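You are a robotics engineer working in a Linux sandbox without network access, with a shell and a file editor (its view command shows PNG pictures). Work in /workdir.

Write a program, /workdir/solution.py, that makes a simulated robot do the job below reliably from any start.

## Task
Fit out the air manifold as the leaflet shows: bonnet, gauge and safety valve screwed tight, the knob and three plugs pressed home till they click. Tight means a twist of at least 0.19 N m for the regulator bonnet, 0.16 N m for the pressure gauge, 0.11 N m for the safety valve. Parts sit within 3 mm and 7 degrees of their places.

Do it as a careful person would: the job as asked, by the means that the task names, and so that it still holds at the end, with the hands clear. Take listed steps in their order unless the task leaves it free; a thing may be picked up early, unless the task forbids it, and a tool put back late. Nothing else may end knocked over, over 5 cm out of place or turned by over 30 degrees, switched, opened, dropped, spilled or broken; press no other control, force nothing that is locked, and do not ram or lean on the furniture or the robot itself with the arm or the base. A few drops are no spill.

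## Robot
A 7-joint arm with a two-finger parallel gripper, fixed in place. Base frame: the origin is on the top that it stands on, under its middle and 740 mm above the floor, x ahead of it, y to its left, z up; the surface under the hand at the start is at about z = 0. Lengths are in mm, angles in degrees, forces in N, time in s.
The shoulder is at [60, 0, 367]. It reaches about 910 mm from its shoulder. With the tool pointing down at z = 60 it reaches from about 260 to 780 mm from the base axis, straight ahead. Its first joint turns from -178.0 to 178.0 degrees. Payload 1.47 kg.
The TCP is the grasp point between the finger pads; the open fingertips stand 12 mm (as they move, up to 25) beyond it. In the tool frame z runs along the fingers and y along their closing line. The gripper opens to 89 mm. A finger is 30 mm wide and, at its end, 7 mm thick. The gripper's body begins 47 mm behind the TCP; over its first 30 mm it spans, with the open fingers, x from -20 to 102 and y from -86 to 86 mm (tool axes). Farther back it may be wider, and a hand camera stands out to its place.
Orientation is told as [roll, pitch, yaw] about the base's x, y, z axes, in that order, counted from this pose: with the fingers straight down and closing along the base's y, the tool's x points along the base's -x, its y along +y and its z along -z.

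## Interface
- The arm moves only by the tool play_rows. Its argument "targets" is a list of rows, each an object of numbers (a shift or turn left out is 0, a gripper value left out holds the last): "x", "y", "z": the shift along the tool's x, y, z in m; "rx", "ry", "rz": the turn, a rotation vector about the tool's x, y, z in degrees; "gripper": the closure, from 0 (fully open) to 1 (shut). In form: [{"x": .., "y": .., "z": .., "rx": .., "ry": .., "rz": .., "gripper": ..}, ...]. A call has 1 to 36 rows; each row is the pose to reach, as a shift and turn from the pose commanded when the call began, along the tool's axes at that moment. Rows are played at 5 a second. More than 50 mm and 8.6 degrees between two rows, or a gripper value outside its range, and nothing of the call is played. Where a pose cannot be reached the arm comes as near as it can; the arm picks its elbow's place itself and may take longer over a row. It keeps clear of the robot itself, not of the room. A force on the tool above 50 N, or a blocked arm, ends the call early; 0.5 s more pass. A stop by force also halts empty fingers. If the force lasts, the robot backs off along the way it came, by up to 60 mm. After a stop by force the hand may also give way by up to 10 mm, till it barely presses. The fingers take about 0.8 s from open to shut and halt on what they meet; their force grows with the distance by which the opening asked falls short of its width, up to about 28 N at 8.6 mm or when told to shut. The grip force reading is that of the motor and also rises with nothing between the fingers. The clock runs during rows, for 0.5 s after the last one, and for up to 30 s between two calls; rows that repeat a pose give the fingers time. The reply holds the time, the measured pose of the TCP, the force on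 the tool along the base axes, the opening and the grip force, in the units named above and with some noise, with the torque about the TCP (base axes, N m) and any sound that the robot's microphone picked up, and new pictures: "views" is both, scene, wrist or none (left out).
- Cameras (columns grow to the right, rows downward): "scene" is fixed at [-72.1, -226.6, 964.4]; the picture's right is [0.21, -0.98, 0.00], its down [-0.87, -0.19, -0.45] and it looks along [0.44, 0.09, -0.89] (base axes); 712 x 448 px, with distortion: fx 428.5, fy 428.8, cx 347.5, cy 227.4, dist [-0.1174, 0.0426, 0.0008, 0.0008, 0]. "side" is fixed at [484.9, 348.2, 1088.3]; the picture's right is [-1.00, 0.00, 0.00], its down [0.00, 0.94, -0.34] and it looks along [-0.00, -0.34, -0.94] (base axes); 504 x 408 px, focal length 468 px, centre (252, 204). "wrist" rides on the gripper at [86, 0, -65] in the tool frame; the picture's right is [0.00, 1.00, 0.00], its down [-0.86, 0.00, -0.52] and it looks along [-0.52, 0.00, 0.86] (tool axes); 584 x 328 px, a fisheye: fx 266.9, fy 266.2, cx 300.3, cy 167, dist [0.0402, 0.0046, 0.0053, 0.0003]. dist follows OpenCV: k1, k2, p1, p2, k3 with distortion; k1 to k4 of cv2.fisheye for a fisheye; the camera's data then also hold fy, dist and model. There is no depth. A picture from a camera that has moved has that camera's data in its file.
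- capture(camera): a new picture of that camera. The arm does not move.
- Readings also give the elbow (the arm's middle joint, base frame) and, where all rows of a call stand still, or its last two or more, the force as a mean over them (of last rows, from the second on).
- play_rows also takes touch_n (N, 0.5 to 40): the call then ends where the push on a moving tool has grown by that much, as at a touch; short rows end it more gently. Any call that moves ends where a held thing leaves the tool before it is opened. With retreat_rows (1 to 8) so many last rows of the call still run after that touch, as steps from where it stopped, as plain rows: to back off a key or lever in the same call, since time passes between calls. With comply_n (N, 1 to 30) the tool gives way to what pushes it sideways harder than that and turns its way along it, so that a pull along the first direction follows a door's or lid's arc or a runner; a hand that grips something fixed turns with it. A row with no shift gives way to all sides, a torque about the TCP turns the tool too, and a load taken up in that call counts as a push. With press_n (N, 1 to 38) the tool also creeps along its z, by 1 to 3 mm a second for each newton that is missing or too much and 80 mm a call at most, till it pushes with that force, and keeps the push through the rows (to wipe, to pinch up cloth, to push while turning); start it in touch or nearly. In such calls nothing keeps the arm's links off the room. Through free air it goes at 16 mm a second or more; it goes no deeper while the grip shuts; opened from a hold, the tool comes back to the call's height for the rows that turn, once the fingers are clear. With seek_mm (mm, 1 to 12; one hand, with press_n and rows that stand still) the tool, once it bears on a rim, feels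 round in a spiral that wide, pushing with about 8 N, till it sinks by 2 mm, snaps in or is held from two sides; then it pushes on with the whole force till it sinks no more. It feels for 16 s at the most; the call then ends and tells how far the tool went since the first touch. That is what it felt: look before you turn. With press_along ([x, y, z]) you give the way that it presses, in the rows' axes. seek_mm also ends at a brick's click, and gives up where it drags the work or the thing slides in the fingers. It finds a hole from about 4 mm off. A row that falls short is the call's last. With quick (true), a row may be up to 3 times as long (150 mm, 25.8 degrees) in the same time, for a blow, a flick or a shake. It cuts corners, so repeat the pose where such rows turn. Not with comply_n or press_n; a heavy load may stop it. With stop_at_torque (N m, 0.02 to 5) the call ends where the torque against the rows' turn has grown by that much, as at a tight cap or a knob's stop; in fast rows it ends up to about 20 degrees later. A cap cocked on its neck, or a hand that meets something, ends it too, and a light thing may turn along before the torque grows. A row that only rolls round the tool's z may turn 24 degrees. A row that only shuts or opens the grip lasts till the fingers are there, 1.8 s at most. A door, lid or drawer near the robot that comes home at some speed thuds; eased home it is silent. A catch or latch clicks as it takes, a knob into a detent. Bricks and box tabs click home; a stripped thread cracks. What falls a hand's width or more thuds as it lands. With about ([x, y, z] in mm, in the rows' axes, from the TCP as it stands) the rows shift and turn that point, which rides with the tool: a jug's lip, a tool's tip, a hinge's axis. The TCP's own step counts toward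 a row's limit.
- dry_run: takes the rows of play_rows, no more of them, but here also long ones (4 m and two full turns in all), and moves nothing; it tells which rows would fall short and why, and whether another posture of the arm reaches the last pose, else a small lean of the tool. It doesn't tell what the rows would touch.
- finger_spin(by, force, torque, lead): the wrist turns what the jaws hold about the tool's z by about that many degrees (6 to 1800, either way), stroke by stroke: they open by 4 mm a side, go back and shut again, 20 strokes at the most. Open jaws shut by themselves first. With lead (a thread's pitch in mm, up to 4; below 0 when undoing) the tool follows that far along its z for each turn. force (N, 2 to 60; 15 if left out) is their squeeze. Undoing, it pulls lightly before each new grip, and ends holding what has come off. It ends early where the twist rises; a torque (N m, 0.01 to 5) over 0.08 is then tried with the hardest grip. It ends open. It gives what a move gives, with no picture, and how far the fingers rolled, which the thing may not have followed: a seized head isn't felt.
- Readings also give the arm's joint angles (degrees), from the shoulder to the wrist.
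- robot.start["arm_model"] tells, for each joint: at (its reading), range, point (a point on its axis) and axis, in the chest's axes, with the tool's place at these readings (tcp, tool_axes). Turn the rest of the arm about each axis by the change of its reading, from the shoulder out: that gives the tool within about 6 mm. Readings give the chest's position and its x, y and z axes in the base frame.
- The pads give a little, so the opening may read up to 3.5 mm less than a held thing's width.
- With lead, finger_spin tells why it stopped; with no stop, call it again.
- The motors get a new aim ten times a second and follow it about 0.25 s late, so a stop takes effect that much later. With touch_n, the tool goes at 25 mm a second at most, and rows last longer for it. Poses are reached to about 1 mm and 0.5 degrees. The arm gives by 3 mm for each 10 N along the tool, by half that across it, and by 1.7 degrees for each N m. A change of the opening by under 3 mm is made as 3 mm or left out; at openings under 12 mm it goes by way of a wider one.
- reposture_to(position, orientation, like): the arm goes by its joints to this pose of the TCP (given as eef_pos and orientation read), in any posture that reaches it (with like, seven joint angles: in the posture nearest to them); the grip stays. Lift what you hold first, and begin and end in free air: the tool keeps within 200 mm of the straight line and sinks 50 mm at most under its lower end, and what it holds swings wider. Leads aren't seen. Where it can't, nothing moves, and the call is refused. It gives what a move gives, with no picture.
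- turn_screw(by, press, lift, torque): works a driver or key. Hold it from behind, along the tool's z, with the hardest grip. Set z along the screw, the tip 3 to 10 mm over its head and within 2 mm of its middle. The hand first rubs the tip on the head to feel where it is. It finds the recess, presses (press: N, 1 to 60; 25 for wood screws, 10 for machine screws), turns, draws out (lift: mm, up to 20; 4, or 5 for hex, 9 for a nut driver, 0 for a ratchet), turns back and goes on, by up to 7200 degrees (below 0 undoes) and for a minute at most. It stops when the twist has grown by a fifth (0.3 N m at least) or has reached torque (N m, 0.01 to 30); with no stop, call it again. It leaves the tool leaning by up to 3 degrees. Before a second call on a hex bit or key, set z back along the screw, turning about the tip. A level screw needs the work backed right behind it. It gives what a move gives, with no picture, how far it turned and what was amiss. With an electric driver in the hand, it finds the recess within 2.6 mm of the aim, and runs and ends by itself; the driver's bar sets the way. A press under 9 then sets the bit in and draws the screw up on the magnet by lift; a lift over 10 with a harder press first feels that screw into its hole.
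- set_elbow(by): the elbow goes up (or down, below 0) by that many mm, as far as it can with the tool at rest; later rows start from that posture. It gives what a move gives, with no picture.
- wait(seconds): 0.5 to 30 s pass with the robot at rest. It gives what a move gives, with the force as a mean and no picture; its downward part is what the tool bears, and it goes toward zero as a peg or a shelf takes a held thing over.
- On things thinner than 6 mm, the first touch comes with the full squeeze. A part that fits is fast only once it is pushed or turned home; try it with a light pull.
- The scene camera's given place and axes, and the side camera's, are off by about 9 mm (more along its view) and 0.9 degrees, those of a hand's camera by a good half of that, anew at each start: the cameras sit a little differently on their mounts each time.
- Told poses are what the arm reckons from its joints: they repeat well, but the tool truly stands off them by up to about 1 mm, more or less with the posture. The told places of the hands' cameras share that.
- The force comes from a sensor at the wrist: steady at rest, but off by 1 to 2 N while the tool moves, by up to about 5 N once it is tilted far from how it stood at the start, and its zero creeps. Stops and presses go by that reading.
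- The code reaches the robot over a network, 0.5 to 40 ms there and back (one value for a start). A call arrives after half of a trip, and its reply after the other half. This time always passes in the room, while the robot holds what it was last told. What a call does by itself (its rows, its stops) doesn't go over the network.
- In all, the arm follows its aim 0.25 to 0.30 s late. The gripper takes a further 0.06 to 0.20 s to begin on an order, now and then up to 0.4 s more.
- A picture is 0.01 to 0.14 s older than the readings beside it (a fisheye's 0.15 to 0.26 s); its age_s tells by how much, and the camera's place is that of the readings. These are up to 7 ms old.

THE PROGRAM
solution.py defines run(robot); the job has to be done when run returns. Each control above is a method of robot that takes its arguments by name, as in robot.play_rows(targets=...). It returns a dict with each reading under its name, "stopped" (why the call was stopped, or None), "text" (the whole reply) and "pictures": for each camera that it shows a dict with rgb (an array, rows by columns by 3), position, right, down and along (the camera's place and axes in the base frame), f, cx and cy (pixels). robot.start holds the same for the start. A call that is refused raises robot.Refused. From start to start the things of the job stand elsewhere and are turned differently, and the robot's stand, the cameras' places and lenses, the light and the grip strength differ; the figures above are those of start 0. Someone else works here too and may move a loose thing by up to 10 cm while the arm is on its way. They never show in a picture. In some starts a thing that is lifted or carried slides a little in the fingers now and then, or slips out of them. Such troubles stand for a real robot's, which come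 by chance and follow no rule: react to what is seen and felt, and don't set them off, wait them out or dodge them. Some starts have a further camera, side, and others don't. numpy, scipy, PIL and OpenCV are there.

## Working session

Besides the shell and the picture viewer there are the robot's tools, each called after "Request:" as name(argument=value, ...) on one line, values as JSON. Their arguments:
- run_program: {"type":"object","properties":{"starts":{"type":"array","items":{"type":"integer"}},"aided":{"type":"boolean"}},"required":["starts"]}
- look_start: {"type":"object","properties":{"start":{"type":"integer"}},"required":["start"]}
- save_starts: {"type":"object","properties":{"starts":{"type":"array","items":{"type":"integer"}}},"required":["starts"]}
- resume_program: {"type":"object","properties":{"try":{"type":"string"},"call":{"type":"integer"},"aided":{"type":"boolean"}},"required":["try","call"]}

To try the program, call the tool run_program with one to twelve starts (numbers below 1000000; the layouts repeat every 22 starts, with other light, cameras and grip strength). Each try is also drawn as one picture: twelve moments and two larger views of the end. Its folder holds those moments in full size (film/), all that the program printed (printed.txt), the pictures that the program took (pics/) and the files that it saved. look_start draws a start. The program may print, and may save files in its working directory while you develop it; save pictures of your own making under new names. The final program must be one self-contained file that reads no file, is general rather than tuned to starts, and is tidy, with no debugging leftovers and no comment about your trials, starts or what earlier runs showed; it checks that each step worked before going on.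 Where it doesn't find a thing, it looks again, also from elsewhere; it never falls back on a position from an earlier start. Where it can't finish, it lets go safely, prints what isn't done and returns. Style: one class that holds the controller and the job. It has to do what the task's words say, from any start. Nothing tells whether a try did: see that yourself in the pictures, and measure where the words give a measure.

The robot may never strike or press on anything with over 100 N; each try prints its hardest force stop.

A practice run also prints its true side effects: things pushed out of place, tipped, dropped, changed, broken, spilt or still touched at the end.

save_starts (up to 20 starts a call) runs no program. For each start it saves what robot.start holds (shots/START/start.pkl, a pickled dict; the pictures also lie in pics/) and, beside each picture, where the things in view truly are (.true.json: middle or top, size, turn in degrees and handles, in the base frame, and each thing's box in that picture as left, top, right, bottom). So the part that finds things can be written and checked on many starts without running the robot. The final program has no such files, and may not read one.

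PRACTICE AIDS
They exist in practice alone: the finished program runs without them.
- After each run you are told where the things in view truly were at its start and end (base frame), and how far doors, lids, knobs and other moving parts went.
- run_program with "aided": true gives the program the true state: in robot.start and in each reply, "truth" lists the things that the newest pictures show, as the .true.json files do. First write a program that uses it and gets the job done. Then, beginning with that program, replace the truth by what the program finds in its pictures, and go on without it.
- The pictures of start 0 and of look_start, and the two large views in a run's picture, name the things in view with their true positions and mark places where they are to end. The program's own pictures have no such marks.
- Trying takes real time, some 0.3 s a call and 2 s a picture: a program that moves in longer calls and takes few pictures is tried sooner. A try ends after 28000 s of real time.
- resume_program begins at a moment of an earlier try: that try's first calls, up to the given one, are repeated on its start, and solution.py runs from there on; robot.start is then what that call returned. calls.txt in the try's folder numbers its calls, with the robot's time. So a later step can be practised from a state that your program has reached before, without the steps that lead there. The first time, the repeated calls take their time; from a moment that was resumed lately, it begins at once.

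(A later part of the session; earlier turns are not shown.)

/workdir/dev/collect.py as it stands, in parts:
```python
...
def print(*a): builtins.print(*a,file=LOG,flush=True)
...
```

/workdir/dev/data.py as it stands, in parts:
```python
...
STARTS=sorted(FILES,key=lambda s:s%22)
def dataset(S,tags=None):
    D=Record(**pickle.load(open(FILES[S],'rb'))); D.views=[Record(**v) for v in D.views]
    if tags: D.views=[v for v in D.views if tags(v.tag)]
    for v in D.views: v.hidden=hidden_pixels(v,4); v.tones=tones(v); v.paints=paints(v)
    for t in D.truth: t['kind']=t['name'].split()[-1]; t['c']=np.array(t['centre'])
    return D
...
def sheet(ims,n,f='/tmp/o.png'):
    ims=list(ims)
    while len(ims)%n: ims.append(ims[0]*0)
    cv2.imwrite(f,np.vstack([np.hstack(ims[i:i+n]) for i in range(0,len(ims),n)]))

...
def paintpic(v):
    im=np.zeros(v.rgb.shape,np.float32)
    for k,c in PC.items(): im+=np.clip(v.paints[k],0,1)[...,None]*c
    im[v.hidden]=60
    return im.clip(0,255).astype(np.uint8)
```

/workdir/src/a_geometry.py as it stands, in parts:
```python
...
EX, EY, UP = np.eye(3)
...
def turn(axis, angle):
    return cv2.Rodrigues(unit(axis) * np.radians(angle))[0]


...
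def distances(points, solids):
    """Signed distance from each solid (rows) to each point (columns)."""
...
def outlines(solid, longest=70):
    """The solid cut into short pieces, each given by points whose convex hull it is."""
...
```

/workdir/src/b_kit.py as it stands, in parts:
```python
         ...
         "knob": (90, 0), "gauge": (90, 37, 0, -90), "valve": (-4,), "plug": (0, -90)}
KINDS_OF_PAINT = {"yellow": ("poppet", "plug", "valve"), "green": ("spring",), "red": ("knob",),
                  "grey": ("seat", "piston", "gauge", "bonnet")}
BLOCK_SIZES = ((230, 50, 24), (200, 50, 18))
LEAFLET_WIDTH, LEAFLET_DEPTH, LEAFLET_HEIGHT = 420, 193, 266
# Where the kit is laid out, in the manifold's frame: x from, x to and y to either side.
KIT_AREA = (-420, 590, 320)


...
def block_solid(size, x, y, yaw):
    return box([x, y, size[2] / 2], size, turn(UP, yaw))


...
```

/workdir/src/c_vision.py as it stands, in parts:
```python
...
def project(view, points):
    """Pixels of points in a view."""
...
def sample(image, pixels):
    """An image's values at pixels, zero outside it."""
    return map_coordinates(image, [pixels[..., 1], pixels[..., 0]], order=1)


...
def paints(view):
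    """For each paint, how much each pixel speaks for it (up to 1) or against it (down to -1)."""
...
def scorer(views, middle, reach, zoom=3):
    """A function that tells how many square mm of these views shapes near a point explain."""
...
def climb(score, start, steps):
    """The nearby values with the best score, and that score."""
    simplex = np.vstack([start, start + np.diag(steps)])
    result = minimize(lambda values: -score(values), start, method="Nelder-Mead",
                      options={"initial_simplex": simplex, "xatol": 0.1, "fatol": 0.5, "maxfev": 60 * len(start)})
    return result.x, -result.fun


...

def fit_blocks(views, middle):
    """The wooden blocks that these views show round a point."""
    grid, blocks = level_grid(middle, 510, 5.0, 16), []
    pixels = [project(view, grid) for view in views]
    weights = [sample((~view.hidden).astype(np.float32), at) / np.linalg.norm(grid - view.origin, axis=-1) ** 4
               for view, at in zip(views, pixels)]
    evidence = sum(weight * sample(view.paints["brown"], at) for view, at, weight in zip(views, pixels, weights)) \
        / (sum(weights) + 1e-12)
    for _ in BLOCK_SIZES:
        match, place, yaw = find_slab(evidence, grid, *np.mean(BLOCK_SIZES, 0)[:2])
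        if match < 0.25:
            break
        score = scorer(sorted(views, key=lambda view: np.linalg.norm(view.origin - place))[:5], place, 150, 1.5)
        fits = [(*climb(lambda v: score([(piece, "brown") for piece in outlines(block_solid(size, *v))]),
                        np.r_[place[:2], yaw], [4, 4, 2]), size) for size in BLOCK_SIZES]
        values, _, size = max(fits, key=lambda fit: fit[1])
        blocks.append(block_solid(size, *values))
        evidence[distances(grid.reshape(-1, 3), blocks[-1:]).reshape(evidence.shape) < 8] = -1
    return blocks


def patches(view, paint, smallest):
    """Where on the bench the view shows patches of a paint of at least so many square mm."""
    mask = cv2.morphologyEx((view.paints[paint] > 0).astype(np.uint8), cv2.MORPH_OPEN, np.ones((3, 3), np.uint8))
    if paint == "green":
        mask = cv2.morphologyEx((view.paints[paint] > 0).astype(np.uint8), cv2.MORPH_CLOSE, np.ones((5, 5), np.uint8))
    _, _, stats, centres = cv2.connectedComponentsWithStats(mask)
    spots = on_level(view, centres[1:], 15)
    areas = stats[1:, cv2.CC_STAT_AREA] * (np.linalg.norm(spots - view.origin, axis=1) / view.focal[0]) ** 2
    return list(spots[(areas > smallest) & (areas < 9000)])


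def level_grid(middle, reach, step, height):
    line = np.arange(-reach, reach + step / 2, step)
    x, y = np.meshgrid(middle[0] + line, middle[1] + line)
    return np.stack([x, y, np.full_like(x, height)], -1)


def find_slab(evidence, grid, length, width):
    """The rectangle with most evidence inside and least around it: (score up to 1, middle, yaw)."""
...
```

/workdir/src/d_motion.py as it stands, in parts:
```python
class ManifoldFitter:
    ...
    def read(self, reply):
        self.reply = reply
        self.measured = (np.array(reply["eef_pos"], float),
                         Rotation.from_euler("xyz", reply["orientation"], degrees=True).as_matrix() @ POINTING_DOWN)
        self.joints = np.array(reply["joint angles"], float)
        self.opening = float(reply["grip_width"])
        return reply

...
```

```bash
cd /workdir && cat src/d_motion.py && cat dev/collect.py && cat dev/data.py
```

```text
class ManifoldFitter:
    """Controls the arm and fits out the manifold. A step that fails raises RuntimeError."""

    def __init__(self, robot):
        self.robot = robot
        self.read(robot.start)
        self.position, self.axes = self.measured
        picture = robot.start["pictures"]["wrist"]
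        camera = self.picture_axes(picture)
        self.told_mount = camera.T @ (picture["position"] - self.position), self.axes.T @ camera
        self.mount_error = np.zeros(6)
        self.origin = self.yaw = None
        self.leaflet, self.blocks, self.loose, self.fitted = None, [], [], []
        self.held = None
        self.views = []

    # ------------------------------------------------------------------------------ moving

    def read(self, reply):
        self.reply = reply
        self.measured = (np.array(reply["eef_pos"], float),
                         Rotation.from_euler("xyz", reply["orientation"], degrees=True).as_matrix() @ POINTING_DOWN)
        self.joints = np.array(reply["joint angles"], float)
        self.opening = float(reply["grip_width"])
        return reply

    def rows_to(self, poses):
        rows = []
        for position, axes in poses:
            values = np.r_[self.axes.T @ (position - self.position) / 1000, turn_vector(self.axes.T @ axes)]
            rows.append(dict(zip(("x", "y", "z", "rx", "ry", "rz"), values.tolist())))
        return rows

    def play(self, poses, opening=None, **options):
        """Plays one row for each pose, keeps track of the commanded pose and tells why it stopped."""
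        rows = self.rows_to(poses)
        if opening is not None:
            rows[0]["gripper"] = float(np.clip(1 - opening / FULL_OPENING, 0, 1))
        stopped = self.read(self.robot.play_rows(targets=rows, **options))["stopped"] or ""
        position, axes = poses[-1]
        if "on the row's line" in stopped:
            way = unit(position - self.position)
            self.position, self.axes = self.position + way * (way @ (self.measured[0] - self.position)), axes
        elif stopped or "press_n" in options:
            self.position, self.axes = self.measured
        elif np.linalg.norm(self.measured[0] - position) > 15 or "out of reach" in self.reply["text"] \
                or "would meet" in self.reply["text"]:
            self.position, self.axes = self.measured
            raise RuntimeError("the arm fell short")
        else:
            self.position, self.axes = position, axes
        return stopped

    def line_to(self, position, axes, step):
        swing = turn_vector(self.axes.T @ axes)
        count = int(max(1, np.ceil(np.linalg.norm(position - self.position) / step), np.ceil(np.linalg.norm(swing) / 8)))
        return [(self.position + (position - self.position) * part,
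                 self.axes @ Rotation.from_rotvec(swing * part, degrees=True).as_matrix())
                for part in np.arange(1, count + 1) / count]

    def move(self, position, axes=None, step=30, opening=None):
        """Goes in a straight line through free air."""
        poses = self.line_to(position, self.axes if axes is None else axes, step)
        for first in range(0, len(poses), 36):
            stopped = self.play(poses[first:first + 36], opening)
            if stopped:
                raise RuntimeError(stopped)

    def feel(self, position, force, step=5):
        """Goes slowly in a straight line and tells whether it touched something on the way."""
        stopped = self.play(self.line_to(position, self.axes, step)[:36], touch_n=force)
        if stopped and "as much as was asked" not in stopped:
            raise RuntimeError(stopped)
        return bool(stopped)

    def grip(self, opening):
        self.play([(self.position, self.axes)], opening)

    def solids(self, without=None):
        """Everything known to stand on the bench; all below the leaflet's top till that is found."""
        if self.leaflet is None:
            return STAND + [box([0, 0, 0], [4000, 4000, 2 * LEAFLET_HEIGHT])]
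        parts = [solid for part in self.loose + self.fitted if part is not without for solid in part_solids(part)]
        return STAND + self.manifold_solids() + self.leaflet + self.blocks + parts

    def manifold_solids(self):
        axes = turn(UP, self.yaw)
        return [box(self.at(BODY_MIDDLE, 0, BODY_TOP / 2), [BODY_LENGTH, BODY_WIDTH, BODY_TOP], axes),
                box(self.at(BODY_MIDDLE, 0, 5), [BODY_LENGTH + 44, 22, 10], axes)] + \
            [rod(self.at(x, 0, 0), self.at(x, 0, z), radius) for x, z, radius in RIMS[[0, 4, 5, 6]]]

    def at(self, x, y, z):
        """A point given in the manifold's frame."""
        return self.origin + turn(UP, self.yaw) @ np.array([x, y, z], float)

    def free_air(self, joints, solids, opening=None):
        """The least room round the arm, the hand and what it holds in this posture."""
        position, axes, _ = forward(joints)
        points = hand_points(round(self.opening if opening is None else opening), 10)[0]
        if self.held:
            points = np.vstack([points] + [shape[::2] for shape, _ in part_shapes(self.held)])
        points = position + points @ axes.T
        return min(points[:, 2].min(), clearance(points, solids).min(), arm_gap(joints, points, solids))

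    def route_to(self, goal):
        """Postures, from the present one to the goal, between which the joints can turn in step."""
        solids, start = self.solids(), self.joints
        ends = [(end, self.free_air(end, solids) - 3) for end in (start, goal)]

        def clear(a, b):
            return all(self.free_air(joints, solids) >= min([22] + [gap + np.abs(joints - end).max() / 3 for end, gap in ends])
                       for joints in np.linspace(a, b, int(np.abs(b - a).max() / 3) + 3)[1:-1])

        def raised(joints, share=1.0):
            return joints + share * (np.array([joints[0], -5, 0, 105, 0, 80, joints[6]]) - joints)

        middle = (start + goal) / 2
        detours = [[], [raised(middle, 0.3)], [raised(middle, 0.7)]] + \
            [[raised(start, a), raised(goal, b)] for a, b in itertools.product((0.3, 0.6, 1), repeat=2)]
        spread = np.random.default_rng(0).normal(size=(40, 2, 7)) * [15, 12, 0, 12, 30, 20, 30]
        detours += list(np.clip(np.array([raised(start, 0.4), raised(goal, 0.4)]) + spread, JOINT_LOW, JOINT_HIGH))
        for detour in detours:
            route = [start, *detour, goal]
            if all(self.free_air(joints, solids) > 22 for joints in detour) and all(map(clear, route, route[1:])):
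                return route
        return None

    def travel(self, route):
        """Follows a route of postures."""
        for a, b in zip(route, route[1:]):
            legs = int(np.ceil(np.abs((b - a) / [60, 60, 60, 60, 100, 100, 120]).max()))
            for joints in np.linspace(a, b, max(legs, 1) + 1)[1:]:
                self.reposture(joints)

    def reposture(self, joints):
        position, axes, _ = forward(joints)
        orientation = Rotation.from_matrix(axes @ POINTING_DOWN).as_euler("xyz", degrees=True)
        try:
            reply = self.robot.reposture_to(position=position.tolist(), orientation=orientation.tolist(),
                                            like=joints.tolist())
        except self.robot.Refused:
            for between in np.linspace(self.joints, joints, int(np.abs(joints - self.joints).max() / 20) + 2)[1:]:
                self.move(*forward(between)[:2], step=45)
            return
        self.position, self.axes = position, axes
        if self.read(reply)["stopped"]:
            self.position, self.axes = self.measured
            raise RuntimeError(reply["stopped"])

    def effort(self, joints):
        """How far and how awkward a posture is, in degrees."""
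        return np.abs((joints - self.joints) * [1, 1, 0, 1, 1, 1, 0.7]).max() + self.strain(joints)

    @staticmethod
    def strain(joints):
        return max(0, abs(joints[4]) - 90) + 2 * max(0, 15 - abs(joints[5])) + 2 * max(0, abs(joints[6]) - 155) \
            + 2 * max(0, 30 - joints[3]) + 2 * max(0, joints[3] - 165) + 20 * (joints[5] < 0)

    # ------------------------------------------------------------------------------ looking

    @staticmethod
    def picture_axes(picture):
        return Rotation.from_matrix(np.column_stack([picture[key] for key in ("right", "down", "along")])).as_matrix()

    def aim(self, view, mount_error):
        """Sets a hand camera's view to where the camera truly was."""
        view.origin = view.told[0] + view.told[1] @ mount_error[:3]
        view.axes = view.told[1] @ cv2.Rodrigues(np.radians(mount_error[3:]))[0]

    def make_view(self, picture, on_hand):
        axes = self.picture_axes(picture)
        view = Record(rgb=np.asarray(picture["rgb"]), origin=np.array(picture["position"], float), axes=axes,
                      focal=np.array([picture["f"], picture.get("fy", picture["f"])]),
                      centre=np.array([picture["cx"], picture["cy"]]), dist=picture.get("dist", np.zeros(5)),
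                      fisheye=picture.get("model") == "fisheye",
                      tool=self.measured, joints=self.joints, opening=self.opening)
        if on_hand:
            view.told = self.measured[0] + axes @ self.told_mount[0], axes
            self.aim(view, self.mount_error)
        view.hidden = hidden_pixels(view, 4 if self.mount_error.any() or not on_hand else 22)
        view.tones = tones(view)
        view.paints = paints(view)
        return view

    def snap(self):
        """Takes a picture with the hand camera once the arm is at rest."""
        self.read(self.robot.wait(seconds=0.5))
        self.views.append(self.make_view(self.robot.capture(camera="wrist")["pictures"]["wrist"], True))
        return self.views[-1]

    def look(self, target, distance, lean=0, towards=None, spin=None, half_turns=True):
        """Looks at a point, as nearly as it can leaning so far towards a bearing and spun to another."""
        solids, options = self.solids(), []
        offset, mount = self.told_mount[0] + self.mount_error[:3], self.told_mount[1]
        for tilt, way, roll, extra in itertools.product((0, 15, 30, 45), range(0, 360, 45), range(0, 360, 30), (0, 60, 130)):
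            if tilt == 0 and way:
                continue
            along = turn(heading(way - 90), tilt) @ -UP
            down = unit(heading(roll + (spin or 0)) - along * (along @ heading(roll + (spin or 0))))
            camera = np.column_stack([np.cross(down, along), down, along])
            wished = turn(heading((towards or 0) - 90), lean) @ -UP
            period = 180 if half_turns else 360
            cost = 5 * np.degrees(np.arccos(min(1, along @ wished))) + 2 * extra \
                + (0 if spin is None else 3 * min(roll % period, -roll % period))
            options.append((cost, target - along * (distance + extra) - camera @ offset, camera @ mount.T, along))
        options.sort(key=lambda option: option[0])
        found = []
        for cost, position, axes, along in options:
            if found and cost > min(found, key=lambda entry: entry[0])[0]:
                break
            sight = target - along * np.linspace(25, distance, 12)[:, None]
            for joints in postures(position, axes):
                if self.free_air(joints, solids) > 20 and clearance(sight, STAND + [COLUMN]).min() > 5:
                    found.append((cost + self.effort(joints), joints))
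        for _, joints in sorted(found, key=lambda entry: entry[0])[:6]:
            route = self.route_to(joints)
            if route:
                self.travel(route)
                return self.snap()
        raise RuntimeError("there is no way to look there")

    def find_manifold(self):
        """Finds the blue body from above, and which of its ends has the brass boss."""
        views = [self.make_view(picture, name == "wrist") for name, picture in self.robot.start["pictures"].items()]
        grid = level_grid([350, 0], 650, 6.0, BODY_TOP)
        evidence = np.sum([sample(view.paints["blue"], project(view, grid)).clip(-0.3, 1) for view in views], 0)
        first = find_slab(evidence.clip(-1, 1), grid, BODY_LENGTH, BODY_WIDTH)[1:]
        self.move(self.position + UP * max(10, LEAFLET_HEIGHT + 70 - self.position[2]), opening=FULL_OPENING)
        for middle, yaw in [first] + [(450 * heading(way), way + 90) for way in (0, 45, -45, 90, -90)]:
            for _ in range(3):
                view = self.look(middle, 430, spin=yaw + 90)
                grid = level_grid(middle, 330, 3.0, BODY_TOP - 6)
                score, seen, yaw = find_slab(sample(view.paints["blue"], project(view, grid)), grid, BODY_LENGTH, BODY_WIDTH)
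                if score < 0.25:
                    break
                settled, middle = np.linalg.norm(seen - middle) < 90, seen
                if settled and score > 0.5:
                    ends = [level_grid(middle + BODY_MIDDLE * heading(yaw + end), 15, 2.0, BOSS_TOP) for end in (180, 0)]
                    brass = [np.percentile(sample(view.tones[..., 2], project(view, end)), 80) for end in ends]
                    self.yaw = yaw + 180 * (brass[1] > brass[0])
                    self.origin = middle - BODY_MIDDLE * heading(self.yaw)
                    return
        raise RuntimeError("the manifold was not found")

    def adjust(self, marks, softness):
        """Fits the camera's mounting and the manifold's place to marks; returns their median miss."""
        def misses(values):
            points = rim_points(values[6:9], values[9])
            terms = [values[:3] / 7, values[3:6] / 0.5, values[8:9] * 3]
            for view, pixels, normals, seen in marks:
                self.aim(view, values[:6])
                terms.append(((project(view, points) - pixels) * normals).sum(-1)[seen] / softness)
            return np.concatenate(terms)

        def loss(squares):
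            soft = np.array([np.log1p(squares), 1 / (1 + squares), -1 / (1 + squares) ** 2]) * 0.2
            soft[:, :7] = [squares[:7], np.ones(7), np.zeros(7)]
            return soft

        result = least_squares(misses, np.r_[self.mount_error, self.origin, self.yaw], loss=loss)
        self.mount_error, self.origin, self.yaw = result.x[:6], result.x[6:9], result.x[9]
        for view in self.views:
            self.aim(view, self.mount_error)
        return np.median(np.abs(result.fun[7:])) * softness

    def calibrate_on(self, views):
        """Calibrates on these views of the manifold; returns the rims' median miss in pixels."""
        marks = []
        for view in views:
            pixels = match_rims(view, project(view, rim_points(self.origin, self.yaw)), 24)
            marks.append((view, *snap_rims(view, pixels, 2.5)))
            self.adjust(marks, 1.5)
        for reach in (4, 2.5, 1.5, 1.5):
            points = rim_points(self.origin, self.yaw)
            miss = self.adjust([(view, *snap_rims(view, project(view, points), reach)) for view in views], reach / 4)
        for view in self.views:
            view.hidden = hidden_pixels(view, 4)
        return miss

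    def calibrate(self):
        """Looks at the manifold from several sides to learn its place and the camera's mounting."""
        views = []
        for distance in (215, 250):
            for x, lean, towards, spin in [(122, 0, 0, 90), (122, 0, 0, -90), (215, 15, 0, 0), (215, 30, 90, -90),
                                           (122, 30, -90, 90), (30, 30, 180, 180), (30, 0, 0, 30)]:
                views.append(self.look(self.at(x, 0, 45), distance, lean, self.yaw + towards, self.yaw + spin, False))
            if self.calibrate_on(views) < 0.5:
                return
        raise RuntimeError("the hand camera could not be calibrated")

import pickle, time, builtins
LOG=open('log.txt','w')
def print(*a): builtins.print(*a,file=LOG,flush=True)
LEAFLET_HEIGHT=270
def part_solids(p): return [p]
def slim(v): return {k:x for k,x in vars(v).items() if k not in('tones','hidden')}
class Dev(ManifoldFitter):
    def __init__(s,robot):
        super().__init__(robot); s.truth={}; s.tags=[]; s.tag='find'; s.note(robot.start)
        cap=robot.capture
    def note(s,o):
        for t in o.get('truth') or []:
            s.truth[(t['name'],round(t['centre'][0]/30),round(t['centre'][1]/30))]=t
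    def snap(s):
        s.read(s.robot.wait(seconds=.5)); o=s.robot.capture(camera='wrist'); s.note(o)
        s.views.append(s.make_view(o['pictures']['wrist'],True)); s.views[-1].truth=o.get('truth'); s.views[-1].tag=s.tag
        return s.views[-1]
    def reposture(s,j):
        t=s.reply['time_s']; a=s.joints; super().reposture(j); print('rep',s.reply['time_s'],np.abs(j-a).max().round(),'off',(s.joints-j).round(),np.linalg.norm(s.measured[0]-s.position).round(1))
    def move(s,*a,**k):
        print('move'); super().move(*a,**k)
def run(robot):
    f=Dev(robot)
    try:
        f.find_manifold(); print('MAN',f.origin,f.yaw)
        f.tag='high'
        for x,y in ((0,150),(250,150),(122,-150)): f.look(f.at(x,y,0),430,spin=f.yaw+90)
        T=list(f.truth.values())
        L=[t for t in T if t['name']=='leaflet'][0]
        f.leaflet=[box(L['centre'],[430,200,270],turn(UP,L['yaw']))]
        f.blocks=[box([*t['centre'][:2],25],[max(t['size'])]*2+[50]) for t in T if t['name']!='leaflet' and 'flask' not in t['name']]+[box(f.at(-405,400,130),[100,100,270])]
        f.tag='calib'; f.calibrate(); print('CAL',f.mount_error.round(2),f.origin.round(2),round(f.yaw,2))
        f.tag='survey'
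        for x,y in ((-200,-120),(-200,120),(90,120),(90,-120),(380,-120),(380,120)):
            try: f.look(f.at(x,y,0),330,spin=f.yaw+90)
            except RuntimeError as e: print('FAIL',x,y,e)
        T=[t for t in f.truth.values() if t['name'].split()[-1] in ('poppet','piston','spring','seat','bonnet','knob','gauge','valve','plug')]
        for t in sorted(T,key=lambda t:bearing(np.subtract(t['centre'],SHOULDER))):
            f.tag=t['name']
            try: f.look(np.array(t['centre']),200)
            except RuntimeError as e: print('FAIL',t['name'],e)
    finally:
        pickle.dump(dict(views=[slim(v) for v in f.views],truth=list(f.truth.values()),mount_error=f.mount_error,origin=f.origin,yaw=f.yaw,told_mount=f.told_mount),open('data.pkl','wb'))
import sys,glob,pickle,time; sys.path.insert(0,'/workdir')
import numpy as np
np.set_printoptions(precision=2,suppress=True,linewidth=200)
import glob as _g
SRC=''.join(open(f).read() for f in sorted(_g.glob('/workdir/src/*.py')))
open('/tmp/sol.py','w').write(SRC); sys.path.insert(0,'/tmp')
from sol import *
FILES={int(f.split('start')[1].split('/')[0]):f for f in glob.glob('/workdir/runs/01[456]_start*/data.pkl')}
STARTS=sorted(FILES,key=lambda s:s%22)
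def dataset(S,tags=None):
    D=Record(**pickle.load(open(FILES[S],'rb'))); D.views=[Record(**v) for v in D.views]
    if tags: D.views=[v for v in D.views if tags(v.tag)]
    for v in D.views: v.hidden=hidden_pixels(v,4); v.tones=tones(v); v.paints=paints(v)
    for t in D.truth: t['kind']=t['name'].split()[-1]; t['c']=np.array(t['centre'])
    return D
def at(D,x,y,z): return D.origin+turn(UP,D.yaw)@np.array([x,y,z],float)
def rectify(v,c,half,k,img=None):
    g=level_grid(c,half,1/k,c[2])[::-1]; uv=project(v,g).astype(np.float32)
    return cv2.remap(v.rgb[...,::-1].copy() if img is None else img,uv[...,0],uv[...,1],cv2.INTER_LINEAR)
def sheet(ims,n,f='/tmp/o.png'):
    ims=list(ims)
    while len(ims)%n: ims.append(ims[0]*0)
    cv2.imwrite(f,np.vstack([np.hstack(ims[i:i+n]) for i in range(0,len(ims),n)]))

PC=dict(yellow=(0,220,255),red=(0,0,255),green=(0,200,0),blue=(255,0,0),light=(255,255,255),dark=(255,0,255),brown=(0,90,160))
def paintpic(v):
    im=np.zeros(v.rgb.shape,np.float32)
    for k,c in PC.items(): im+=np.clip(v.paints[k],0,1)[...,None]*c
    im[v.hidden]=60
    return im.clip(0,255).astype(np.uint8)
```

```bash
cd /workdir && ls runs | head -50; ls runs/014_start*/ | head -20; cat > /tmp/t1.py <<'E'
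import sys; sys.path.insert(0,'/workdir/dev')
from data import *
print(STARTS)
D=dataset(STARTS[0])
for t in D.truth: print(t)
print([v.tag for v in D.views])
E
python3 /tmp/t1.py
```

```text
003_start0
004_start0
005_start16
006_start0
007_start0
008_start0
009_start0
010_start0
011_start15
011_start16
011_start18
011_start19
012_start0
013_start0
014_start0
014_start12
014_start7
015_start23
015_start24
015_start25
015_start26
015_start27
015_start28
015_start30
015_start31
015_start32
015_start33
016_start35
016_start36
016_start37
016_start38
016_start39
016_start40
016_start41
016_start42
016_start43
runs/014_start0/:
calls.txt
data.pkl
film
film.png
pics
printed.txt
solution.py

runs/014_start12/:
calls.txt
data.pkl
film
film.png
pics
printed.txt
solution.py

runs/014_start7/:
calls.txt
[0, 23, 24, 25, 26, 27, 28, 7, 30, 31, 32, 33, 12, 35, 36, 37, 38, 39, 40, 41, 42, 43]
{'name': 'valve poppet', 'centre': [406.0, -177.0, 18.0], 'size': [12.0, 12.0, 36.0], 'yaw': -11.0, 'tilt': 0, 'foot_top_z': [0.0, 36.0], 'kind': 'poppet', 'c': array([ 406., -177.,   18.])}
{'name': 'nylon piston', 'centre': [567.0, 6.0, 13.0], 'size': [28.0, 28.0, 26.0], 'yaw': -9.0, 'tilt': 0, 'foot_top_z': [0.0, 26.0], 'kind': 'piston', 'c': array([567.,   6.,  13.])}
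{'name': 'coil spring', 'centre': [568.0, 90.0, 14.0], 'size': [20.0, 20.0, 28.0], 'yaw': -77.0, 'tilt': 0, 'foot_top_z': [0.0, 28.0], 'kind': 'spring', 'c': array([568.,  90.,  14.])}
{'name': 'spring seat', 'centre': [720.0, -205.0, 9.0], 'size': [24.0, 24.0, 18.0], 'yaw': -56.0, 'tilt': 0, 'foot_top_z': [0.0, 18.0], 'kind': 'seat', 'c': array([ 720., -205.,    9.])}
{'name': 'regulator bonnet', 'centre': [842.0, -142.0, 21.0], 'size': [45.0, 45.0, 84.0], 'yaw': -124.0, 'tilt': 95, 'foot_top_z': [-5.0, 47.0], 'kind': 'bonnet', 'c': array([ 842., -142.,   21.])}
{'name': 'regulator knob', 'centre': [431.0, -48.0, 10.0], 'size': [39.0, 39.0, 20.0], 'yaw': -147.0, 'tilt': 0, 'foot_top_z': [0.0, 20.0], 'kind': 'knob', 'c': array([431., -48.,  10.])}
{'name': 'pressure gauge', 'centre': [644.0, -153.0, 21.0], 'size': [44.0, 44.0, 41.0], 'yaw': -179.0, 'tilt': 0, 'foot_top_z': [0.0, 41.0], 'kind': 'gauge', 'c': array([ 644., -153.,   21.])}
{'name': 'safety valve', 'centre': [306.0, -55.0, 11.0], 'size': [23.0, 23.0, 52.0], 'yaw': 162.0, 'tilt': 94, 'foot_top_z': [-2.0, 25.0], 'kind': 'valve', 'c': array([306., -55.,  11.])}
{'name': 'blanking plug', 'centre': [194.0, -32.0, 9.0], 'size': [18.0, 18.0, 39.0], 'yaw': -152.0, 'tilt': 90, 'foot_top_z': [0.0, 18.0], 'kind': 'plug', 'c': array([194., -32.,   9.])}
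{'name': 'blanking plug', 'centre': [64.0, -251.0, 9.0], 'size': [18.0, 18.0, 39.0], 'yaw': 57.0, 'tilt': 90, 'foot_top_z': [0.0, 18.0], 'kind': 'plug', 'c': array([  64., -251.,    9.])}
{'name': 'blanking plug', 'centre': [227.0, -300.0, 9.0], 'size': [18.0, 18.0, 39.0], 'yaw': -51.0, 'tilt': 90, 'foot_top_z': [-2.0, 19.0], 'kind': 'plug', 'c': array([ 227., -300.,    9.])}
{'name': 'drilled block', 'centre': [550.0, -230.0, 9.0], 'size': [200.0, 50.0, 18.0], 'yaw': 180.0, 'tilt': 0, 'foot_top_z': [0.0, 18.0], 'kind': 'block', 'c': array([ 550., -230.,    9.])}
{'name': 'plug block', 'centre': [270.0, -230.0, 12.0], 'size': [230.0, 50.0, 24.0], 'yaw': 180.0, 'tilt': 0, 'foot_top_z': [0.0, 24.0], 'kind': 'block', 'c': array([ 270., -230.,   12.])}
{'name': 'leaflet', 'centre': [368.0, -449.0, 133.0], 'size': [420.0, 193.0, 265.0], 'yaw': 176.0, 'tilt': 0, 'foot_top_z': [0.0, 265.0], 'kind': 'leaflet', 'c': array([ 368., -449.,  133.])}
{'name': 'flask cup', 'centre': [930.0, -510.0, 232.0], 'size': [74.0, 72.0, 66.0], 'yaw': 180.0, 'tilt': 0, 'foot_top_z': [199.0, 265.0], 'kind': 'cup', 'c': array([ 930., -510.,  232.])}
{'name': 'vacuum flask', 'centre': [930.0, -510.0, 127.0], 'size': [76.0, 76.0, 253.0], 'yaw': -180.0, 'tilt': 0, 'foot_top_z': [0.0, 253.0], 'kind': 'flask', 'c': array([ 930., -510.,  127.])}
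{'name': 'box of wood screws', 'centre': [-100.0, -510.0, 26.0], 'size': [112.0, 72.0, 52.0], 'yaw': -174.0, 'tilt': 0, 'foot_top_z': [0.0, 52.0], 'kind': 'screws', 'c': array([-100., -510.,   26.])}
['find', 'high', 'high', 'high', 'calib', 'calib', 'calib', 'calib', 'calib', 'calib', 'calib', 'survey', 'survey', 'survey', 'survey', 'survey', 'survey', 'blanking plug', 'blanking plug', 'flask cup', 'vacuum flask', 'valve poppet', 'spring seat', 'pressure gauge', 'blanking plug', 'safety valve', 'regulator bonnet', 'regulator knob', 'nylon piston', 'coil spring']
```

View /workdir/start0/pics/000_scene.png

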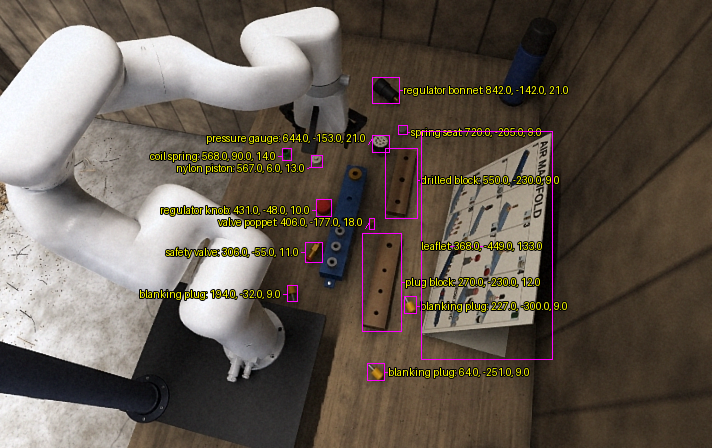

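```bash
cd /workdir && cat > /tmp/t1.py <<'E'
import sys; sys.path.insert(0,'/workdir/dev')
from data import *
D=dataset(int(sys.argv[1]),lambda t:t in('survey',))
ims=[]
for v in D.views: ims+= [v.rgb[...,::-1].copy(),paintpic(v)]
sheet(ims,2)
E
python3 /tmp/t1.py 0
```

```text
(no output)
```

View /tmp/o.png

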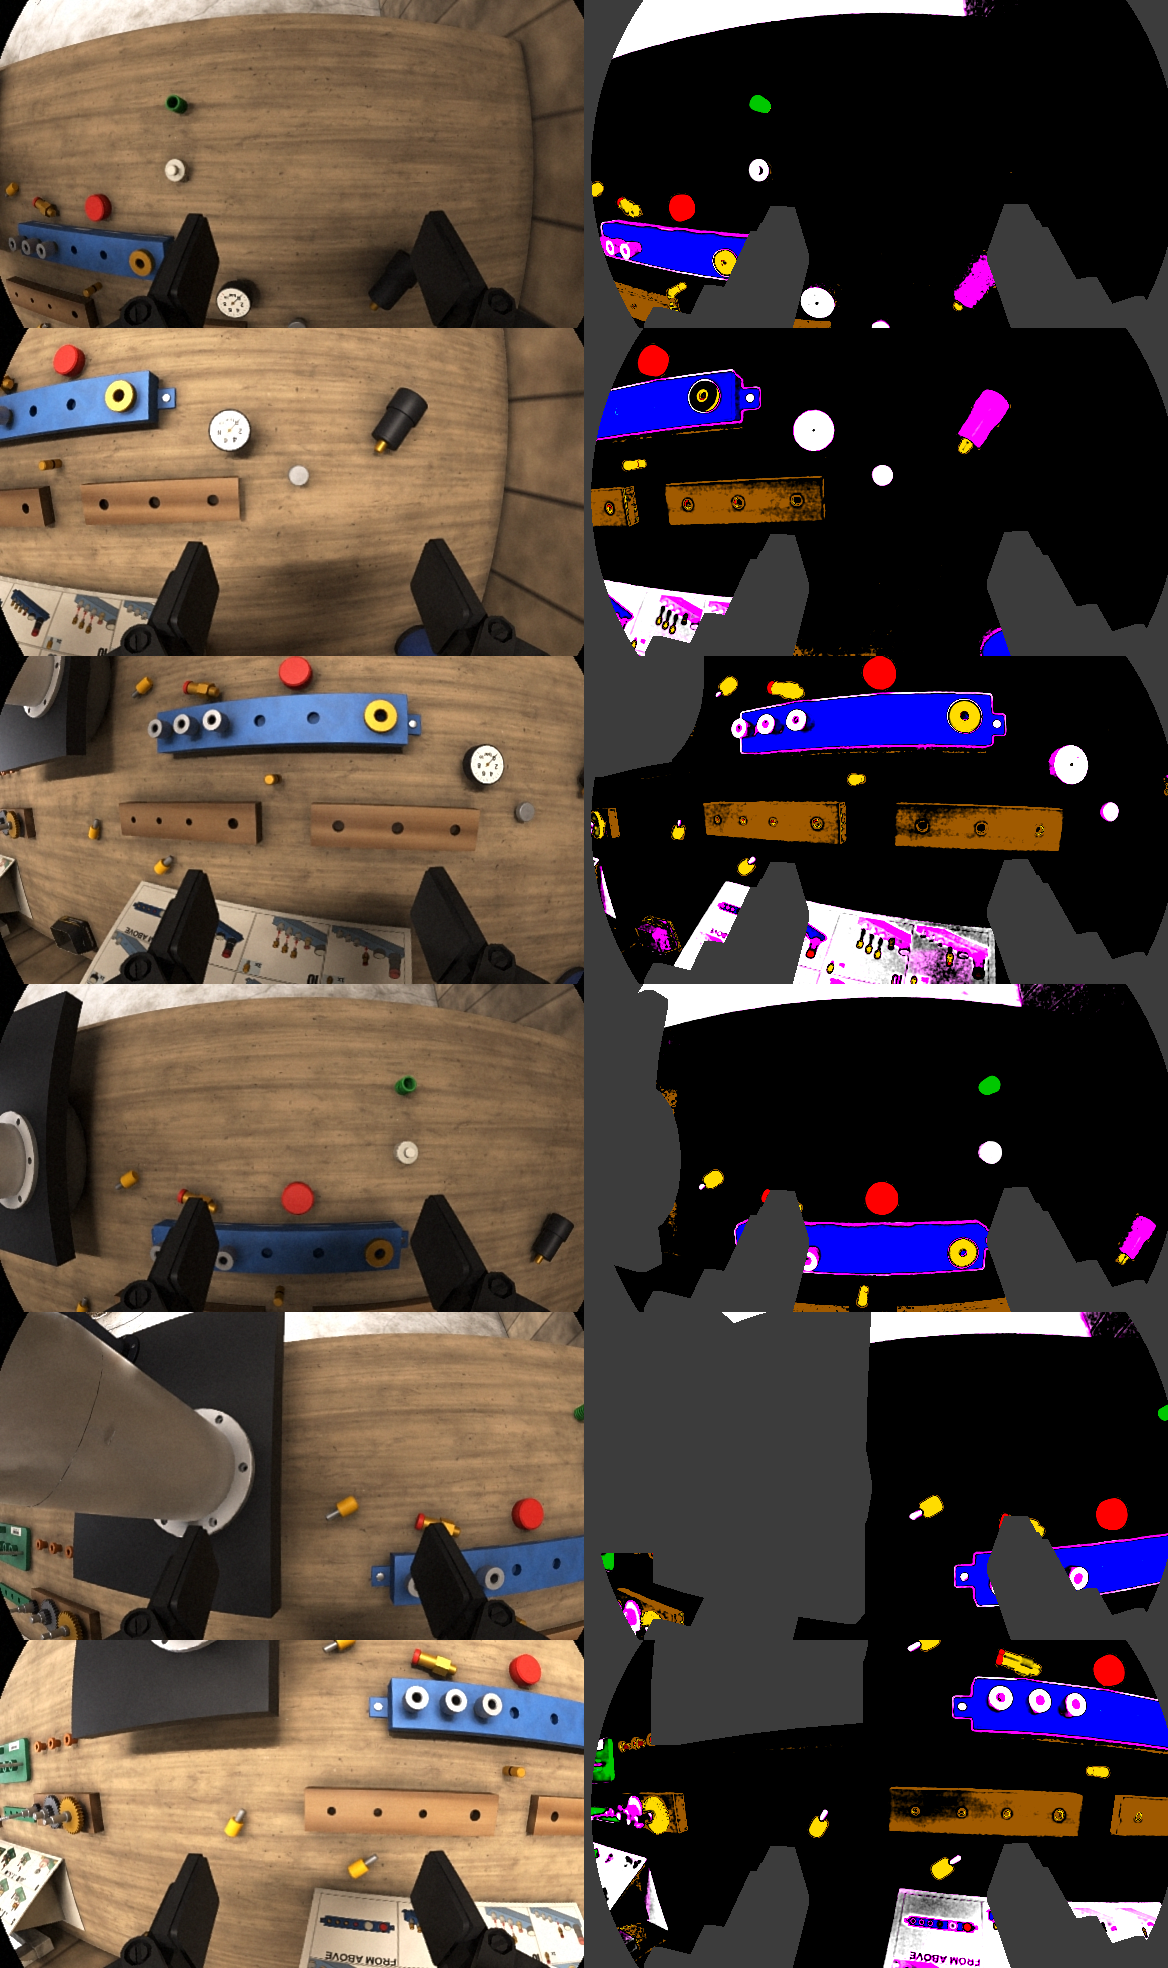

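```bash
cd /workdir && python3 - <<'E'
import re
s=open('src/b_kit.py').read()
s=s.replace('''KINDS_OF_PAINT = {"yellow": ("poppet", "plug", "valve"), "green": ("spring",), "red": ("knob",),
                  "grey": ("seat", "piston", "gauge", "bonnet")}
''','''# The paints by which parts are found: the smallest patch in square mm, and what it may be.
TELLTALES = {"grey": (260, ("seat", "piston", "gauge", "bonnet")), "green": (100, ("spring",)),
             "red": (450, ("knob",)), "yellow": (65, ("poppet", "plug", "valve"))}
''')
s=s.replace('''# Where the kit is laid out, in the manifold's frame: x from, x to and y to either side.
KIT_AREA = (-420, 590, 320)
''','''# The kit's stretch of the bench in the manifold's frame: x from and to, y from and to towards the leaflet.
KIT_X, KIT_Y = (-460, 585), (-300, 345)
''')
open('src/b_kit.py','w').write(s)

s=open('src/c_vision.py').read()
old=s[s.index('def fit_blocks'):s.index('def patches')]
new='''def fit_blocks(views, middle):
    """The two wooden blocks that these views show round a point."""
    grid, options = level_grid(middle, 510, 5.0, 16), []
    pixels = [project(view, grid) for view in views]
    weights = [sample((~view.hidden).astype(np.float32), at) / np.linalg.norm(grid - view.origin, axis=-1) ** 4
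               for view, at in zip(views, pixels)]
    evidence = sum(weight * sample(view.paints["brown"], at) for view, at, weight in zip(views, pixels, weights)) \\
        / (sum(weights) + 1e-12)
    for _ in BLOCK_SIZES:
        match, place, yaw = find_slab(evidence, grid, *np.mean(BLOCK_SIZES, 0)[:2])
        options.append((place, yaw))
        evidence[distances(grid.reshape(-1, 3), [block_solid(BLOCK_SIZES[1], *place[:2], yaw)]).reshape(grid.shape[:2]) < 8] = -1
    scores = [scorer(sorted(views, key=lambda view: np.linalg.norm(view.origin - place))[:6], place, 170, 1.5, 0.6)
              for place, _ in options]
    fits = []
    for sizes in itertools.permutations(BLOCK_SIZES):
        blocks, total = [], 0
        for size, (place, yaw), score in zip(sizes, options, scores):
            values, value = climb(lambda v: score([(piece, "brown") for piece in outlines(block_solid(size, *v))]),
                                  np.r_[place[:2], yaw], [4, 4, 2])
            blocks.append(block_solid(size, *values))
            total += value
        fits.append((total, blocks))
    return max(fits, key=lambda fit: fit[0])[1]


'''
open('/tmp/new_blocks.txt','w').write(new)
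E
cat > /tmp/t2.py <<'E'
import sys; sys.path.insert(0,'/workdir/dev')
from data import *
ims=[]
for S in (28,7,33,35,39,0):
    D=dataset(S,lambda t:t in('find','high','calib','survey'))
    mid=at(D,122,0,0)
    views=D.views
    grid=level_grid(mid,400,2.0,20)[::-1]
    pixels = [project(view, grid) for view in views]
    weights = [sample((~view.hidden).astype(np.float32), at_) / np.linalg.norm(grid - view.origin, axis=-1) ** 4 for view, at_ in zip(views, pixels)]
    ev = sum(weight * sample(view.paints["brown"], at_) for view, at_, weight in zip(views, pixels, weights))/(sum(weights) + 1e-12)
    im=cv2.cvtColor(((ev+1)*127).astype(np.uint8),cv2.COLOR_GRAY2BGR)
    for t in D.truth:
        if t['kind']=='block':
            b=block_solid(t['size'],*t['c'][:2],t['yaw']); o=outlines(b,999)[0][:4]
            cv2.polylines(im,[np.int32(np.c_[(o[:,0]-mid[0]+400)/2,(400-(o[:,1]-mid[1]))/2])],True,(0,0,255))
            print(S,t['name'],turn(UP,-D.yaw)@(t['c']-D.origin),(t['yaw']-D.yaw+90)%180-90)
    ims.append(im)
sheet(ims,3)
E
python3 /tmp/t2.py
```

```text
28 plug block [254.79 120.65  12.34] -0.05008921586301085
28 drilled block [-68.2  129.93   9.34] -2.050089215863011
7 plug block [254.5  119.96  11.78] 0.16635708813868177
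7 drilled block [-25.5  119.14   8.78] 0.16635708813868177
33 plug block [211.9  134.91  12.12] 12.01727683745446
33 drilled block [-25.1  119.84   9.12] 0.017276837454488714
33 gear block [854.9  140.11  12.12] 0.017276837454460292
35 drilled block [-25.04 120.12   9.24] -0.0697025596996923
35 plug block [254.96 119.78  12.24] -0.0697025596996923
35 gear block [854.99 139.05  12.24] -0.0697025596996923
39 drilled block [-25.1  120.15   9.36] 0.004440011915676223
39 plug block [254.9  120.17  12.36] 0.004440011915676223
39 gear block [854.9  140.22  12.36] 0.004440011915676223
0 drilled block [-24.98 120.27   9.03] -0.02608636213668092
0 plug block [255.02 120.14  12.03] -0.02608636213668092
```

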